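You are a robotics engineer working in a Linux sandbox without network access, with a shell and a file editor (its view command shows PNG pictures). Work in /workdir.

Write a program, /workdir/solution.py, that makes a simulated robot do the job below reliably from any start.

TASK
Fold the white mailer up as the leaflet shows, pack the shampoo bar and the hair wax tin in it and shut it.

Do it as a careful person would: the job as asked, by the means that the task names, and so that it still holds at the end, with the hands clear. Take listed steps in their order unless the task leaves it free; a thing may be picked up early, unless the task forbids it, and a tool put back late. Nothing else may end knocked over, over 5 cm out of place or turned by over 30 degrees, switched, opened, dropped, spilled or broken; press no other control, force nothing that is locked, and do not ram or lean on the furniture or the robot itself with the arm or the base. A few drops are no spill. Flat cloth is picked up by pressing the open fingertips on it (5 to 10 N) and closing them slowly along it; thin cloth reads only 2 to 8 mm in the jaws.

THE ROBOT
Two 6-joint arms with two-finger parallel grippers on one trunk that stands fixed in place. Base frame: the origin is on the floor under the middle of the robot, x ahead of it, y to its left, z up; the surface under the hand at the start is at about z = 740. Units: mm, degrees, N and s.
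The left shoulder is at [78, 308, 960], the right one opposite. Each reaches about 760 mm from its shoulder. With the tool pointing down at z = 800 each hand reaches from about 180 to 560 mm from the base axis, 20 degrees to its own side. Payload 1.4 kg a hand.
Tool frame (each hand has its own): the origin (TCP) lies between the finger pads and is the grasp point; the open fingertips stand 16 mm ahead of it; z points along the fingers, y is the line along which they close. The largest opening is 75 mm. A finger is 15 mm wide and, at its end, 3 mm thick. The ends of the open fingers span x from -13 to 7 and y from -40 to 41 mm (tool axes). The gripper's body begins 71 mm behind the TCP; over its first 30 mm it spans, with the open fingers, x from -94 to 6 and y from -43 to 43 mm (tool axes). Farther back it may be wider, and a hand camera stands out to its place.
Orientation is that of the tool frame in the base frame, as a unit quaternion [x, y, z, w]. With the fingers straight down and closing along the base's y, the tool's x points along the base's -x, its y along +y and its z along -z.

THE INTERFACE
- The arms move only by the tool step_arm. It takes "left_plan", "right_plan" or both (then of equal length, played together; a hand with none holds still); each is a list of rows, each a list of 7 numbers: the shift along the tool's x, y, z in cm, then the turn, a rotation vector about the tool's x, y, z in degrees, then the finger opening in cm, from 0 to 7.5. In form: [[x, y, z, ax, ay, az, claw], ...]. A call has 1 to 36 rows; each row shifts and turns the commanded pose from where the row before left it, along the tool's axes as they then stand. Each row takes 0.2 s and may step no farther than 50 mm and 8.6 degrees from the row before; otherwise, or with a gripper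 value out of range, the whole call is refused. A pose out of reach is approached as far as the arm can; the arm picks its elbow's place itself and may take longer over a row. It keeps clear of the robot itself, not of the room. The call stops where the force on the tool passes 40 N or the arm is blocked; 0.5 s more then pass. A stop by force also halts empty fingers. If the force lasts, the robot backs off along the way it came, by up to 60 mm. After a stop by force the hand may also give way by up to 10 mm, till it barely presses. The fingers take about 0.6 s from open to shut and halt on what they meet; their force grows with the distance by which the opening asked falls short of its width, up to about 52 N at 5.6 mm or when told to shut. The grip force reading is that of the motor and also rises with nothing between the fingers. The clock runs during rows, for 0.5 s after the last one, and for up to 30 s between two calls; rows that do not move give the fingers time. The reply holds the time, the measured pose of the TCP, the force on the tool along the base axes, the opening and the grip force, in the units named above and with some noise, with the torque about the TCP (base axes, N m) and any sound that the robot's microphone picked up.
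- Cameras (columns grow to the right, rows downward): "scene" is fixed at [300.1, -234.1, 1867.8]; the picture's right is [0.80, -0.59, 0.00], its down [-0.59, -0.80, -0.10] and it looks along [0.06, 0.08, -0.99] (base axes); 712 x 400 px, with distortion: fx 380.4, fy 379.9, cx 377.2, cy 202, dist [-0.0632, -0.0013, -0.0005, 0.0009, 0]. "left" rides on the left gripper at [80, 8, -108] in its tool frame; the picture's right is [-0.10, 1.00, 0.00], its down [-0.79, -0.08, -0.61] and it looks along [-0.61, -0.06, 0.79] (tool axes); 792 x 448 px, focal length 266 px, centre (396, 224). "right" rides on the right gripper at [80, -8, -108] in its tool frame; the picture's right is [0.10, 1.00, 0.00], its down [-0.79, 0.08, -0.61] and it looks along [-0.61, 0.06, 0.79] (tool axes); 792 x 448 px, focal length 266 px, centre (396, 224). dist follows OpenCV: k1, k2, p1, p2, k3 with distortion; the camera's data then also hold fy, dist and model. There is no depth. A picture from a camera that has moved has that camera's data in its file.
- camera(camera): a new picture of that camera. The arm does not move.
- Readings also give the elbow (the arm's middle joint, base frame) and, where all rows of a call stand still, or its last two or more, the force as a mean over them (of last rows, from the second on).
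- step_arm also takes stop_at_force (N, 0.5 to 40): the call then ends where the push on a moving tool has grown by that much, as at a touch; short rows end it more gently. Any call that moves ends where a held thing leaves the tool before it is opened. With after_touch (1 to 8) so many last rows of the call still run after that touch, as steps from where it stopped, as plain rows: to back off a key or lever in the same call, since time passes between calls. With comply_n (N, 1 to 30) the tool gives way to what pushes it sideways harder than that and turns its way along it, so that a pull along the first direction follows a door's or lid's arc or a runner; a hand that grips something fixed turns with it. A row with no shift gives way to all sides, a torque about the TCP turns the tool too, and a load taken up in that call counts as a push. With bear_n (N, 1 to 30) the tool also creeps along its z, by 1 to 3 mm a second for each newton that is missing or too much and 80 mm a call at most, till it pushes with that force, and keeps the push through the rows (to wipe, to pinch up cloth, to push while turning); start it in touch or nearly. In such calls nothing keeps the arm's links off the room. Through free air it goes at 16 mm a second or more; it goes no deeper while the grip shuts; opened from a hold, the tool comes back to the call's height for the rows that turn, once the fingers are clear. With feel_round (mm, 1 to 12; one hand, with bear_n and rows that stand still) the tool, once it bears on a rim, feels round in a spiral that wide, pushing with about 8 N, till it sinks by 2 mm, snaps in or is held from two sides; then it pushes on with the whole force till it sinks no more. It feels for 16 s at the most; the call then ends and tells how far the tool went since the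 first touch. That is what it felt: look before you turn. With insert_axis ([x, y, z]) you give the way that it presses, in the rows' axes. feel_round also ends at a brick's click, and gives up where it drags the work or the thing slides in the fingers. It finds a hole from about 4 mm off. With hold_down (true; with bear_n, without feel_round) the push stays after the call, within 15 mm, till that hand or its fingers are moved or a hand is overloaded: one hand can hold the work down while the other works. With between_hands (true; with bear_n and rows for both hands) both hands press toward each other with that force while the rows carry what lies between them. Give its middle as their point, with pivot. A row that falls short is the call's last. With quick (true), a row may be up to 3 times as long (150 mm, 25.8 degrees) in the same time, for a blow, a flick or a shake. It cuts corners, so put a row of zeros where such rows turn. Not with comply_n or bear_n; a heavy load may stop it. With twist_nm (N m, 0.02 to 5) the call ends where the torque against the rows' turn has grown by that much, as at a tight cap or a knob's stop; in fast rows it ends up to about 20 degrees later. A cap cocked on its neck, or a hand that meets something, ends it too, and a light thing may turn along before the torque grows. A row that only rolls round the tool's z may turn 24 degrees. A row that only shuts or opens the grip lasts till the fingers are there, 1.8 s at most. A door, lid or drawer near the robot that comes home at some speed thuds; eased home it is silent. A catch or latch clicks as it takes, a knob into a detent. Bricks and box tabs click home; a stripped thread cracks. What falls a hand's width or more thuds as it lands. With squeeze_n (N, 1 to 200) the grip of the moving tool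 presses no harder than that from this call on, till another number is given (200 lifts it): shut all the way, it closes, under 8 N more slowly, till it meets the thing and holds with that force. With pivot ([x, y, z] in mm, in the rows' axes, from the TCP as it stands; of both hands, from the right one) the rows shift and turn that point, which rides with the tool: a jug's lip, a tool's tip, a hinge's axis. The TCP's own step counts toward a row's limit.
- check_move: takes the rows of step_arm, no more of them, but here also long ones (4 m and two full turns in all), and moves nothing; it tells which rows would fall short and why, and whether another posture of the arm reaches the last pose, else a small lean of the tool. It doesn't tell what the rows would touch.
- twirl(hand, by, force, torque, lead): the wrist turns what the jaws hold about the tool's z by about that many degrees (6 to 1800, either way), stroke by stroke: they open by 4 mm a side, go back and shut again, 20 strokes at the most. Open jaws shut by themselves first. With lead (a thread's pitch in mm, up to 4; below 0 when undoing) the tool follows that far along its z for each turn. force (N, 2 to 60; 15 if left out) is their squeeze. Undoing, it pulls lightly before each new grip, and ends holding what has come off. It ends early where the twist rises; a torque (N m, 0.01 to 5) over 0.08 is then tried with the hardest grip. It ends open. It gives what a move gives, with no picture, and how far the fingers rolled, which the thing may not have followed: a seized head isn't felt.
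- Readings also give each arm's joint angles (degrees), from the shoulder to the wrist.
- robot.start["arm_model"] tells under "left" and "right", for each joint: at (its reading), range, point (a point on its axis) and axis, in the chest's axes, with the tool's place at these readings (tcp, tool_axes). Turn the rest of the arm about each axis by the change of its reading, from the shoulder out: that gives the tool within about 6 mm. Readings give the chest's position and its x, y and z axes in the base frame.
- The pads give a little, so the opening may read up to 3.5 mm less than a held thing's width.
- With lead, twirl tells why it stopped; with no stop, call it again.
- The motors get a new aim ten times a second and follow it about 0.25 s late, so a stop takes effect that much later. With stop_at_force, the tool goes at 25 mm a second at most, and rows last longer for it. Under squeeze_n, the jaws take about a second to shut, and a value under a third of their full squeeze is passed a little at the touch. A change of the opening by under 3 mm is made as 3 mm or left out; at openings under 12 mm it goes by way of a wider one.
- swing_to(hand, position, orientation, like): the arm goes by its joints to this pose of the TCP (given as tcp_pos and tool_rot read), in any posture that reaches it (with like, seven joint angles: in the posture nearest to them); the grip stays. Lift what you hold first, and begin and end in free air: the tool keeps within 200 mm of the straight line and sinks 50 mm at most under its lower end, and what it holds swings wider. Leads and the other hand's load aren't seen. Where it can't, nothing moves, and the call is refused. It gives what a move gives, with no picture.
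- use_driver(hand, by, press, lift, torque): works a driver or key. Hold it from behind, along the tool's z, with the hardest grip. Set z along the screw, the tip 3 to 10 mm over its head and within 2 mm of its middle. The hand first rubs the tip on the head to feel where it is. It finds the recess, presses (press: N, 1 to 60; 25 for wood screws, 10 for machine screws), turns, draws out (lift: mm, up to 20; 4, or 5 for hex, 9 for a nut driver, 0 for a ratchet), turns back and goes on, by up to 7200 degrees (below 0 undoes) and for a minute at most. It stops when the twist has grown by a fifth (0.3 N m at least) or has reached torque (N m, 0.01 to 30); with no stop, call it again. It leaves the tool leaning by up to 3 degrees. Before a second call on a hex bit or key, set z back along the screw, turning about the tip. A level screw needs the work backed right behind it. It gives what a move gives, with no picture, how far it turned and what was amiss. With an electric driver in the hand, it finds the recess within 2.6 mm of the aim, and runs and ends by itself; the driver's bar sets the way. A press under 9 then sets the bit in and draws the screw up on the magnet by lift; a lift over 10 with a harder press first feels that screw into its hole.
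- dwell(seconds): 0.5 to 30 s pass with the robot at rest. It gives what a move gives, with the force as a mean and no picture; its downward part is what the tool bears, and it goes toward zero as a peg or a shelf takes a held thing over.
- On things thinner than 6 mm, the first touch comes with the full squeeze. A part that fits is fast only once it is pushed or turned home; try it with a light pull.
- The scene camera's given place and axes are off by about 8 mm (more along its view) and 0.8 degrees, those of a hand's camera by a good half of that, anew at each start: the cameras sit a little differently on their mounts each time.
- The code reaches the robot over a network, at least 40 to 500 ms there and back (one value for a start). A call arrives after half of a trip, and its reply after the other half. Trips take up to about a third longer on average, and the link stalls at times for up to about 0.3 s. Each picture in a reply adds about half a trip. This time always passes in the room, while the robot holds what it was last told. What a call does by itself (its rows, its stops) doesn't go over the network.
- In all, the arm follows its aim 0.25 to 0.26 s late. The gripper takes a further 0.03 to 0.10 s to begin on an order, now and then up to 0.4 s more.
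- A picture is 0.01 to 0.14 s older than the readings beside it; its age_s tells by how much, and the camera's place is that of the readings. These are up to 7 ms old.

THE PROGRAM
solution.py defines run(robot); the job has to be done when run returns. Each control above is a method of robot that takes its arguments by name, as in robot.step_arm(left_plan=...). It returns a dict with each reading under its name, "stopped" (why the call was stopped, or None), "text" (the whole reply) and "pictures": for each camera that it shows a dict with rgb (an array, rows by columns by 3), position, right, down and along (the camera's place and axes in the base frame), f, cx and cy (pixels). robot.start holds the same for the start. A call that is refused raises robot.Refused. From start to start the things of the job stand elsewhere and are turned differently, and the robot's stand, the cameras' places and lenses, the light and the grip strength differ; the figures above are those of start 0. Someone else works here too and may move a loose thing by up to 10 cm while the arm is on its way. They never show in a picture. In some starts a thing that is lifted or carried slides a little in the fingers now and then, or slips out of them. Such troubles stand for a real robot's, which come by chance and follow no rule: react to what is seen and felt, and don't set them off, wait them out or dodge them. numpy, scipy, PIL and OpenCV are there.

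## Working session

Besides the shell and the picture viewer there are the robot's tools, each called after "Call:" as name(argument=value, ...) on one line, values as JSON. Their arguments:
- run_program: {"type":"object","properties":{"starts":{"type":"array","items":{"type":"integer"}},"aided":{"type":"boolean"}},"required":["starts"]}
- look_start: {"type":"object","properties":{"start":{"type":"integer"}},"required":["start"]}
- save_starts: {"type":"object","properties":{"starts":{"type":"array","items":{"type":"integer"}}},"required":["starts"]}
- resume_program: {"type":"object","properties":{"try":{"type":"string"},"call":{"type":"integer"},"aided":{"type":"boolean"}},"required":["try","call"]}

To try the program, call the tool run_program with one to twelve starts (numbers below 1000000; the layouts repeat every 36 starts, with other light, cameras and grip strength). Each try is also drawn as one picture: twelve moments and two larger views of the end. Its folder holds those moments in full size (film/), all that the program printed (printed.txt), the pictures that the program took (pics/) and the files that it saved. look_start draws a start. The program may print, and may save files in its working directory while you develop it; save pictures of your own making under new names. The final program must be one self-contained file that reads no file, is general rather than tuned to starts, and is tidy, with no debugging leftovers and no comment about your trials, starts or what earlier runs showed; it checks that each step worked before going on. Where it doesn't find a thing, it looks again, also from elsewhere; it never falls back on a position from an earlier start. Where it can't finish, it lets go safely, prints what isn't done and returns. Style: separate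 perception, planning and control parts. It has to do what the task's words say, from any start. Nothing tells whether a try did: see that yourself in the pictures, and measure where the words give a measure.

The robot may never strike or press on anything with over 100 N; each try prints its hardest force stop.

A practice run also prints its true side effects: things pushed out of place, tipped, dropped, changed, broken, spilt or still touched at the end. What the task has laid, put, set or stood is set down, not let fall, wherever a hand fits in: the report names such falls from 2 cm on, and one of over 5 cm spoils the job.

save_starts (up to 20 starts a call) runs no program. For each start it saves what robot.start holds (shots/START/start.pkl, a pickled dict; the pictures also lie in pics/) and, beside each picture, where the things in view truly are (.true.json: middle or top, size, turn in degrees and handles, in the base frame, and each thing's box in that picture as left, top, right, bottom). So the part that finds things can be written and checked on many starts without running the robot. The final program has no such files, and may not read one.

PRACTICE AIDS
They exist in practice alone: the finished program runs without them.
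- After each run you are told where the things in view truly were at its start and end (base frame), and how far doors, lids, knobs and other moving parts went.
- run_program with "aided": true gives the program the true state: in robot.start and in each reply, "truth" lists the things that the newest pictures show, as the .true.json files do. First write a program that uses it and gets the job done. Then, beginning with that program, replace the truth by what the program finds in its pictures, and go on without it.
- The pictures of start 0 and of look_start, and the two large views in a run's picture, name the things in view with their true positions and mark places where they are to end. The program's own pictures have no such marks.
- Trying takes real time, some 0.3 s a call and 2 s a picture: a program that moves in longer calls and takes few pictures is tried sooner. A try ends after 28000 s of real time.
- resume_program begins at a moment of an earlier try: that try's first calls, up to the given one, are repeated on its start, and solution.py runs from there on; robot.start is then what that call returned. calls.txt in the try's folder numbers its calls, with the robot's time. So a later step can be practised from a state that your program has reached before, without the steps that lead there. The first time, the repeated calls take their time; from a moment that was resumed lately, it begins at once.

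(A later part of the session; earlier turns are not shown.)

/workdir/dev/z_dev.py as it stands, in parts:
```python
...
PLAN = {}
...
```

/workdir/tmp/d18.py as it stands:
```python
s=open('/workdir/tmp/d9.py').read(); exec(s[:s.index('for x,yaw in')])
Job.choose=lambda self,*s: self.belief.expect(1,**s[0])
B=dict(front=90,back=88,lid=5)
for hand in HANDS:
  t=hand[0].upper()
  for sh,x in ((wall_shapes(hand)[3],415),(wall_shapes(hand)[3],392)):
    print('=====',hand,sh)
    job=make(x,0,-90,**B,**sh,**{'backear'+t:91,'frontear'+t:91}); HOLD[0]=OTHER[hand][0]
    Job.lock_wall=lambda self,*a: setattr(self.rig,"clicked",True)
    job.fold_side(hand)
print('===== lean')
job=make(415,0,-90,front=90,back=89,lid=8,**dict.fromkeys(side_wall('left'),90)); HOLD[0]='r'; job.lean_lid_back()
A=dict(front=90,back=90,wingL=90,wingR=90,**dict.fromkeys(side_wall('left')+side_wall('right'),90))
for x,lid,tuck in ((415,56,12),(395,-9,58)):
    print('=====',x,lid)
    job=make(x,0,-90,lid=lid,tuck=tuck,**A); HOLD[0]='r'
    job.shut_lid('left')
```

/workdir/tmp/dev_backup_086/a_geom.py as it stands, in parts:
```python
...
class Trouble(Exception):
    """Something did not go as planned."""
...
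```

```bash
cd /workdir && cat dev/d_control.py; cat dev/z_dev.py
```

```text
# ---------------------------------------------------------------- control

class Arm:
    """One arm's command, and what has been learnt about how its soft, sticky joints follow it."""
    STIFFNESS = 1000 * np.array([80, 80, 80, 11, 11.5, 10])
    CENTRE = np.array([350.0, 0.0, 800.0])
    FRICTION, SAG = slice(6, 12), slice(12, 18)
    SAG_SIGMA = np.radians(0.15)

    def __init__(self, chain):
        self.chain = chain
        self.x = np.r_[np.zeros(6), np.radians([0.25] * 6), np.zeros(6)]
        self.P = np.diag(np.r_[np.zeros(6), np.radians([0.07] * 6), [self.SAG_SIGMA] * 6] ** 2)
        self.command = self.q = self.way = self.aim = None

    def start_over(self, reading, aim):
        """Takes the place where the hand stands as its command, which is then known only roughly."""
        self.command, self.q, self.way, self.aim = reading.pose, reading.q, np.zeros(6), aim
        self.doubt(reading)

    def doubt(self, reading, shift=0.0):
        """Allows for the command being off by a little of each joint's angle, and by a shift (mm)."""
        spread = np.linalg.inv(self.lever(reading.pose)) @ self.chain.jacobian(reading.q) * np.radians(0.45)
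        self.P[:6, :6] += spread @ spread.T + np.diag([shift] * 3 + [shift / 400] * 3) ** 2

    def lever(self, pose):
        """How a small shift and turn about CENTRE moves a pose."""
        A = np.eye(6)
        A[:3, 3:] = np.cross(np.eye(3), pose[:3, 3] - self.CENTRE).T
        return A

    def command_for(self, pose, q, way, load):
        """What to ask of the joints so that they come to a pose, moving the given way and under a load."""
        lead = way * self.x[self.FRICTION] - self.x[self.SAG] + self.chain.jacobian(q).T @ load / self.STIFFNESS
        return self.chain.forward(q + lead) @ inv(self.chain.forward(q)) @ pose

    def advance(self, aim, command, q, way):
        keep = np.exp(-np.degrees(np.abs(q - self.q).max()) / 40)
        self.x[self.SAG] *= keep
        self.P[self.SAG] *= keep
        self.P[:, self.SAG] *= keep
        self.P[self.SAG, self.SAG] += (1 - keep ** 2) * self.SAG_SIGMA ** 2 * np.eye(6)
        self.aim, self.command, self.q, self.way = aim, command, q, way

    def learn(self, reading, in_the_open=False):
        """Learns from where the free hand has come to rest. Near the work, a large error means that it touches."""
        J = self.chain.jacobian(reading.q)
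        H = np.hstack([self.lever(reading.pose), -J * self.way, J])
        off = np.r_[reading.pose[:3, 3] - self.command[:3, 3], logr(reading.pose[:3, :3] @ self.command[:3, :3].T)]
        residual = off - H @ self.x
        noise = np.radians(0.08 + 0.15 * (1 - np.abs(self.way)))
        S = H @ self.P @ H.T + (J * noise ** 2) @ J.T + np.diag([0.02] * 3 + [1e-6] * 3)
        if residual @ np.linalg.solve(S, residual) > 60:
            if in_the_open:
                self.doubt(reading, np.linalg.norm(residual[:3]) + 400 * np.linalg.norm(residual[3:]))
                self.learn(reading)
            return
        gain = self.P @ H.T @ np.linalg.inv(S)
        self.x += gain @ residual
        self.P -= gain @ H @ self.P
        R = rotv(self.x[3:6])
        self.command = hom(R, self.x[:3] + self.CENTRE - R @ self.CENTRE) @ self.command
        self.x[:6] = 0


class Rig:
    """The arms and cameras, moved and read in true poses."""

    def __init__(self, robot):
        self.robot = robot
        self.chains = {h: Chain(robot.start, h) for h in HANDS}
        self.belief = Belief(self.chains)
        self.arms = {h: Arm(self.chains[h]) for h in HANDS}
        self.clicked, self.tints = False, {}
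        self.take(robot.start)
        for hand in HANDS:
            self.arms[hand].start_over(self.readings[hand], Aim(self.tool(hand), self.readings[hand].opening))

    def take(self, reply):
        self.readings = {h: Reading(reply, h) for h in HANDS}
        self.clicked |= 'heard: click' in reply.get('text', '')

    def tool(self, hand):
        """Where the hand is."""
        return self.belief.tool(hand, self.readings[hand].pose, self.readings[hand].q)

    def aim(self, hand):
        return self.arms[hand].aim

    def look(self, camera):
        view = View(camera, self.robot.camera(camera=camera)['pictures'][camera], self.readings)
        if camera not in self.tints:
            self.tints[camera] = view.wood_tint()
        view.balance(self.tints[camera])
        if camera in HANDS:
            self.belief.wander(camera)
        return view

    def wait(self, seconds):
        self.take(self.robot.dwell(seconds=seconds))

    def next_row(self, hand, last, aim):
        """The row that leads on to an aim, and the state after it: aim, command, joint angles, their way."""
        _, command, q, way = last
        pose, q_new, _ = self.belief.reading_for(hand, aim.pose, q)
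        way = np.clip(way + np.degrees(q_new - q) / 0.1, -1, 1)
        D = inv(command) @ self.arms[hand].command_for(pose, q_new, way, aim.load)
        spin = logr(D[:3, :3])
        spin *= min(1, np.radians(8.5) / (np.linalg.norm(spin) + 1e-12))
        shift = D[:3, 3] * min(1, 49 / (np.linalg.norm(D[:3, 3]) + 1e-12))
        row = [float(v) for v in (*shift / 10, *np.degrees(spin), np.clip(aim.opening, 0, 75) / 10)]
        return row, (aim, command @ hom(rotv(spin), shift), q_new, way)

    def rows(self, paths, step, swing):
        """Cuts paths of equal length into short steps: for each hand a list of rows with the states after them."""
        rows = {h: [(None, (a.aim, a.command, a.q, a.way))] for h, a in self.arms.items() if h in paths}
        for goals in zip(*paths.values()):
            legs = {h: (rows[h][-1][1][0], goal) for h, goal in zip(paths, goals)}
            n = 1
            for begin, goal in legs.values():
                far, turned = apart(begin.pose, goal.pose)
                n = max(n, far / step, turned / swing, np.abs(goal.load - begin.load)[:3].max() / 1.5)
            n = int(np.ceil(n))
            for h, (begin, goal) in legs.items():
                for i in range(n):
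                    rows[h].append(self.next_row(h, rows[h][-1][1], begin.toward(goal, (i + 1) / n)))
        return {h: r[1:] for h, r in rows.items()}

    def send(self, rows, options):
        """One call to the arms; returns the number of rows that ran, why it was stopped, and how far it fell short."""
        try:
            reply = self.robot.step_arm(**{h + '_plan': [row for row, _ in r] for h, r in rows.items()}, **options)
        except self.robot.Refused as refusal:
            raise Trouble(f'a move was refused: {refusal}') from refusal
        self.take(reply)
        stopped = reply['stopped']
        shortfalls = re.findall(r'(left|right) hand out of reach.*?row (\d+).*?short by ([\d.]+) mm', reply['text'])
        ends = [row for _, row, _ in shortfalls] + re.findall(r'row (\d+)', stopped or '')
        done = min(len(next(iter(rows.values()))), *map(int, ends), 36)
        short = {h: float(mm) for h, _, mm in shortfalls}
        for hand, r in rows.items():
            arm, (aim, command, q, way) = self.arms[hand], r[done - 1][1]
            if hand in short:
                before = r[done - 2][1][1] if done > 1 else arm.command
                command = blend(command, before, min(1, short[hand] / (apart(command, before)[0] + 1e-6)))
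                arm.doubt(self.readings[hand], short[hand] / 2)
            arm.advance(aim, command, q, way)
        if stopped:
            for hand, arm in self.arms.items():
                arm.start_over(self.readings[hand], Aim(self.tool(hand), arm.aim.opening))
        return done, stopped, max(short.values(), default=0)

    def play(self, paths, step=20.0, swing=6.0, rest=0, free=False, carrying=False, **options):
        """Takes the hands through lists of aims of equal length. Free hands learn from where they come to rest.
        While a hand holds the work down, the move is taken up again after one stop."""
        rows = self.rows(paths, step, swing)
        if free:
            options['squeeze_n'] = 30
        for r in rows.values():
            r += [([0.0] * 6 + r[-1][0][6:], r[-1][1])] * (rest + free)
        resting = {h: arm.aim for h, arm in self.arms.items() if h not in paths}
        patience = int(any(arm.aim.load.any() for arm in self.arms.values()))
        while len(next(iter(rows.values()))):
            done, stopped, short = self.send({h: r[:36] for h, r in rows.items()}, options)
            if short > 12:
                raise Trouble('a pose was out of reach')
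            patience -= bool(stopped) and 'held thing left' not in stopped
            if stopped and (carrying or patience < 0):
                raise Trouble(stopped)
            if stopped:
                for hand, aim in resting.items():
                    self.move(hand, aim)
            rows = {h: r[done - bool(stopped):] for h, r in rows.items()}
            if stopped or short:
                rows = self.rows({h: [state[0] for _, state in r] for h, r in rows.items()}, step, swing)
        if free:
            for hand in paths:
                self.arms[hand].learn(self.readings[hand], apply(self.tool(hand), TIP)[2] > TABLE + 170)

    def move(self, hand, *aims, **options):
        self.play({hand: aims}, **options)

    def travel(self, **paths):
        """Moves free hands at a good pace."""
        self.play(paths, step=40, swing=8, free=True)

    def place(self, hand, *aims, within=1.0, **options):
        """Moves a free hand, and corrects it till its fingertips are that near (mm) to the last aim."""
        self.move(hand, *aims, free=True, **options)
        for _ in range(3):
            if np.linalg.norm(apply(self.tool(hand), TIP) - apply(aims[-1].pose, TIP)) < within:
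                break
            self.arms[hand].q = self.readings[hand].q
            self.move(hand, aims[-1], free=True)

    def compliance(self, hand):
        """How far (mm) the fingertips give for each newton, as a matrix."""
        J = self.chains[hand].jacobian(self.arms[hand].q)
        J = J[:3] + np.cross(J[3:].T, self.aim(hand).pose[:3, :3] @ TIP).T
        return (J / Arm.STIFFNESS) @ J.T


class Bench:
    """Handling of the mailer, in its own frame."""

    def __init__(self, rig):
        self.rig, self.belief = rig, rig.belief

    def frame(self):
        return self.belief.frame()

    def angle(self, panel):
        return self.belief.angles()[panel]

    def axis(self, direction):
        """The level axis of the mailer that is nearest to a direction of the base frame."""
        local = self.frame()[:3, :3].T @ direction
        return max((X, -X, Y, -Y), key=lambda a: a @ local)

    def aim(self, hand):
        return self.rig.aim(hand).within(inv(self.frame()))

    def tip(self, hand, tip=TIP):
        return apply(inv(self.frame()) @ self.rig.tool(hand), tip)

    def move(self, hand, *aims, **options):
        self.rig.move(hand, *[a.within(self.frame()) for a in aims], **options)

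    def place(self, hand, *aims, **options):
        self.rig.place(hand, *[a.within(self.frame()) for a in aims], **options)

    def park(self, *hands, at=(330, 340, 180)):
        """Takes open hands to their own sides, where their cameras overlook the table."""
        points = {h: np.array(at) * [1, SIDE[h], 1] + TABLE * UP for h in hands}
        self.rig.travel(**{h: [from_above(self.rig.chains[h], points[h], 75, 10, 0, SIDE[h] * 20)] for h in hands})

    def withdraw(self):
        """Takes the load off both hands, opens them a little and brings them away from the work."""
        for hand in HANDS:
            here = Aim(self.rig.tool(hand), self.rig.readings[hand].opening)
            opened = here.opened(min(here.opening + 16, 75))
            away = opened.backed(60)
            high = from_above(self.rig.chains[hand], [*away.pose[:2, 3], TABLE + 245], opened.opening, 12)
            near_work = np.linalg.norm(self.tip(hand)[:2]) < 280
            way_out = [away, away.toward(high, 0.3).shifted(40 * UP), high] if near_work else [opened.shifted(30 * UP)]
            for aim in (here, opened, *way_out):
                with contextlib.suppress(Trouble):
                    self.rig.move(hand, aim, rest=1)
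            for height in (255, 180)[not near_work:]:
                with contextlib.suppress(Trouble):
                    self.park(hand, at=(330, 340, height))

    def glance(self, *cameras, slid=1.5, fingertips=False, **bent):
        """Updates the mailer's pose and creases from new pictures; 'bent' gives the likely angles of fresh folds."""
        views = [self.rig.look(camera) for camera in cameras]
        if fingertips:
            self.belief.see_fingertips(views[0])
        prior = self.belief.loosen(slid, slid / 2, slid / 1.5).expect(6, **bent).copy()
        fit = self.belief.see(views)
        for panel in bent:
            if fit.of(panel).denies(0.55):
                fit = self.belief.take_best(views, prior.otherwise_bent(panel))
                prior.expect(4, **{panel: self.angle(panel)})
        held = any(self.rig.aim(hand).load.any() for hand in HANDS)
        if fit.denies(0.4, 80) if held else fit.denies(0.55):
            views = views if 'scene' in cameras else [self.rig.look('scene'), *views]
            fit = self.belief.take_best(views, prior.elsewhere(), 0.8)
            if not fit.confirms(0.65):
                self.belief.x, self.belief.P = prior.x, prior.P
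                raise Trouble('the mailer does not look as it should')
        return fit

    def choose(self, *shapes):
        """Looks with all cameras, and goes by that of several sets of crease angles which fits best."""
        views = [self.rig.look(camera) for camera in CAMERAS]
        self.belief.take_best(views, [self.belief.copy().loosen(2, 1, 1).expect(6, **shape) for shape in shapes])

    def approach(self, hand, *aims, within=1.0, **options):
        """Brings a hand to where it is to begin, looks from there and sets it right."""
        self.move(hand, *aims, step=30, free=True, **options)
        for _ in range(3):
            before = self.frame() @ aims[-1].pose
            self.glance(hand)
            if apart(before, self.frame() @ aims[-1].pose)[0] < 12:
                return self.place(hand, aims[-1], within=within)
            self.move(hand, self.aim(hand).backed(40), aims[-1].backed(40), aims[-1], free=True)
        raise Trouble('the mailer keeps moving')

    def hold(self, hand, R, point, *via, force=20.0):
        """Presses the shut fingers on the floor panel."""
        touch = tip_at(R, [*point, CARD])
        self.approach(hand, *via, touch.shifted(12 * UP), within=1.5)
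        self.move(hand, touch.pushing(-3 * UP), touch.pushing(-force * UP), step=4)

    def let_go(self, hand, *via):
        eased = self.aim(hand).backed(0)
        self.move(hand, eased, eased.shifted(12 * UP), step=6)
        self.move(hand, *via, free=True)

    def release(self, hand, back=45, up=40):
        """Lets go of a panel that is between the fingers."""
        eased = self.aim(hand).backed(0)
        self.move(hand, eased, eased.opened(30), rest=2)
        self.move(hand, eased.opened(30).backed(back), eased.opened(30).backed(back).shifted(up * UP), free=True)

    def bend(self, hand, stroke, first, peak, moment, first_moment=0.0):
        """Pushes a panel round till the fingertip tells that it is at the peak; returns that angle and the moment."""
        self.move(hand, *stroke.aims(first, peak, first_moment, moment), step=8)
        for _ in range(6):
            angle = stroke.angle_at(self.tip(hand), peak)
            if angle > peak - 1.5 or moment > 15 * stroke.radius:
                break
            push = self.frame()[:3, :3] @ panel_axes(stroke.panel, stroke.state(peak))[1]
            force = 0.8 * np.radians(peak - angle) * stroke.radius / (push @ self.rig.compliance(hand) @ push)
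            moment += np.clip(force, 0.5, 2.5) * stroke.radius
            self.move(hand, stroke.aim(peak, moment))
        return stroke.angle_at(self.tip(hand), peak), moment

    def follow(self, hand, *aims, most=4.0):
        """Goes from aim to aim against something that yields, adding the force that it takes to keep up."""
        R, extra = self.frame()[:3, :3], np.zeros(3)
        for aim in aims:
            for _ in range(3):
                self.move(hand, Aim(aim.pose, aim.opening, aim.load + aim.pushing(extra).load), step=6, rest=1)
                behind = apply(aim.pose, TIP) - self.tip(hand)
                extra = extra + 0.7 * R.T @ np.linalg.solve(self.rig.compliance(hand) + 0.5 * np.eye(3), R @ behind)
                extra *= min(1, most / (np.linalg.norm(extra) + 1e-9))
                if np.linalg.norm(behind[1:]) < 3.5:
                    break

    def drag(self, goal, near_edge, force=6.0):
        """Slides the flat blank some way toward a goal under one fingertip of each hand."""
        rig = self.rig
        frames, tracks = plan_drag(rig.chains, self.frame(), goal, near_edge)
        aims = {h: [from_above(rig.chains[h], point) for point in tracks[h]] for h in HANDS}
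        rig.travel(**{h: [aims[h][0].shifted(70 * UP)] for h in HANDS})
        self.glance(*HANDS, slid=0.3)
        if apart(frames[0], self.frame())[0] > 10:
            return
        rig.play({h: [aims[h][0].shifted(10 * UP)] for h in HANDS}, free=True)
        rig.play({h: [aims[h][0].pushing(-2 * UP), aims[h][0].pushing(-force * UP)] for h in HANDS}, step=4)
        held = [apply(inv(self.frame()) @ rig.tool(h), TIP) for h in HANDS]
        ways = {h: [unit(way) for way in np.gradient(tracks[h], axis=0)] for h in HANDS}
        rig.play({h: [aim.pushing(force * (0.6 * way - UP)) for aim, way in zip(aims[h], ways[h])] for h in HANDS},
                 step=10, swing=4, rest=1)
        tips = [apply(rig.tool(h), TIP) for h in HANDS]
        pose, local = (hom(frame(UP, a - b), (a + b) / 2) for a, b in (tips, held))
        self.belief.move_box(pose @ inv(local), 8, 4)
        here = {h: Aim(rig.tool(h), 0) for h in HANDS}
        rig.play({h: [here[h].shifted(3 * UP), here[h].shifted(20 * UP), here[h].shifted(80 * UP)] for h in HANDS}, free=True)
        self.glance(*CAMERAS)

_play, _look, _glance, _sight, _attempt = Rig.play, Rig.look, Bench.glance, Job.sight, Job.attempt
def logged_play(rig, paths, *a, **k):
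    try:
        return _play(rig, paths, *a, **k)
    except Trouble as t:
        log('   !! STOP', t); raise
    finally:
        M = inv(Mf(rig)); spy = rig.robot; s = ''
        for h in paths:
            r = rig.readings[h]; tip = apply(M @ rig.tool(h), TIP); m = rig.chains[h].margin(r.q)
            s += ' %s%s d%s F%s w%.0f%s' % (h[0], ints(tip), ints(tip - apply(M @ paths[h][-1].pose, TIP)), ints(M[:3, :3] @ r.force), r.opening, ' MARGIN%.0f' % m if m < 4 else '')
        log('%d t%.0f %s%s | %s' % (spy.n, spy.t, caller(), s, changes(spy)))
def logged_look(rig, cam):
    B = rig.belief.copy(); v = _look(rig, cam); spy = rig.robot
    d = {k: a for k, a in v.__dict__.items() if k not in ('shade', 'cool', 'green')}; d['tint'] = rig.tints[cam]; d['rgb'] = np.clip(d['rgb'], 0, 255).astype('uint8')
    pickle.dump((d, B, truth_of(spy), items_of(spy)), open('v_%03d.pkl' % spy.n, 'wb'))
    return v
def logged_glance(self, *cams, **k):
    spy = self.rig.robot; n = spy.n + 1; fit = None; t = time.process_time()
    try:
        fit = _glance(self, *cams, **k); return fit
    finally:
        log('  G %d-%d %s %s %s %.1fs %s | %s' % (n, spy.n, caller(), ''.join(c[0] for c in cams), '%.2f/%d' % (fit.found.mean() if len(fit.found) else 0, len(fit.found)) if fit else 'FAILED', time.process_time() - t, errors(self.rig), changes(spy)))
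        pickle.dump((self.belief, k), open('g_%03d.pkl' % spy.n, 'wb'))
def logged_sight(self, thing, *cams, **k):
    place = _sight(self, thing, *cams, **k); spy = self.rig.robot; t = items_of(spy).get(thing.name.split()[-1])
    log('  S %d %s %s %s %s true %s' % (spy.n, caller(), thing.name.split()[-1], ''.join(c[0] for c in cams), None if place is None else ints(place), t and ints(t)))
    return place
def logged_attempt(self, what, step, *more):
    rig = self.rig; spy = rig.robot; rig.robot = None
    pickle.dump((self, what), open('ck_%d.pkl' % spy.n, 'wb')); rig.robot = spy
    log('==== %d t%.0f %s' % (spy.n, spy.t, what))
    if what == PLAN.get('stop'): raise SystemExit
    if LIMIT[0] < time.time(): log('time limit'); raise SystemExit
    return _attempt(self, what, step, *more)
_withdraw = Job.break_off
def logged_withdraw(self):
    log('#### TROUBLE', self.rig.robot.n, repr(sys.exc_info()[1])); TROUBLES.append(1)
    if len(TROUBLES) > PLAN.get('troubles', 99): raise SystemExit
    return _withdraw(self)
TROUBLES = []; LIMIT = [time.time() + 1e6]
def hook():
    Rig.play, Rig.look, Bench.glance, Job.sight, Job.attempt, Job.break_off = logged_play, logged_look, logged_glance, logged_sight, logged_attempt, logged_withdraw
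PLAN = {}
def run(robot):
    hook(); PLAN.update(json.load(open('/workdir/tmp/plan.json'))); LIMIT[0] = time.time() + 60 * PLAN.get('minutes', 1e4)
    start = os.getcwd().split('start')[-1].split('_')[0]; res = PLAN.get('resume', {}).get(start)
    if int(start) in PLAN.get('botch', []):
        _follow = Bench.follow; count = [0]
        def botched(self, hand, *aims, **k):
            count[0] += 1
            if count[0] in (2, 3, 4): aims = [Aim(a.pose @ hom(t=[0, np.sign((a.pose[:3, 1] @ -Y)) * 11, 0]), a.opening + 22, a.load * 0.6) for a in aims]
            return _follow(self, hand, *aims, **k)
        Bench.follow = botched
    if res:
        job, first = pickle.load(open(glob.glob('/workdir/runs/%s*/ck_%d.pkl' % tuple(res))[0], 'rb'))
        job.rig.robot = Spy(robot, res[1])
        job.things = {h: BAR if t == BAR.name else TIN for h, t in job.things.items()}
    else:
        job = Job(Rig(Spy(robot))); first = None
    steps = job.steps()
    if first: steps = steps[[s[0] for s in steps].index(first):]
    try:
        for step in steps:
            if step[0] in PLAN.get('skip', []): continue
            if not job.attempt(*step):
                log('GAVE UP', step[0]); return
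        log('DONE', job.rig.robot.t, errors(job.rig)); job.rig.robot.told = {}; log(changes(job.rig.robot))
    except SystemExit:
        log('EXIT')
    except Exception:
        log('CRASH', traceback.format_exc())
Thing.__reduce__ = lambda self: (str, (self.name,))
```

```bash
cd /workdir && python3 - <<'EOF'
p='dev/z_dev.py'
s=open(p).read()
s=s.replace("""    if res:
        job, first""","""    for name, when in PLAN.get('fail', {}).get(start, []):
        def inject(name=name, when=when):
            original = getattr(Job, name); count = [0]
            def failing(self, *a, **k):
                count[0] += 1
                if count[0] == when: raise Trouble('injected before ' + name)
                return original(self, *a, **k)
            setattr(Job, name, failing)
        inject()
    if res:
        job, first""")
open(p,'w').write(s)
EOF
echo '{"troubles": 5, "minutes": 70, "botch": [141], "fail": {"145": [["roll_over", 1], ["lock_wall", 2]], "146": [["lock_wall", 1], ["roll_over", 3]]}}' > tmp/plan.json; ./mk.sh && ./dry.sh tmp/d18.py 2>&1 | tail -5
```

```text
===== 395 -9
<module>/shut_lid:2079 margin 26 l j4@0 | l:body-tuck 5@1
shut_lid/follow:87     margin 30 l j5@1 | l:f4-tuck -9@1 l:f1-tuck -9@2 l:f4-lid 4@1
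shut_lid/follow:87     margin 41 l j5@0 | l:f4-tuck -10@0 l:body-tuck -10@1 l:f3-tuck -3@3
shut_lid/follow:87     margin 43 l j3@3 | l:f4-tuck -2@0
```

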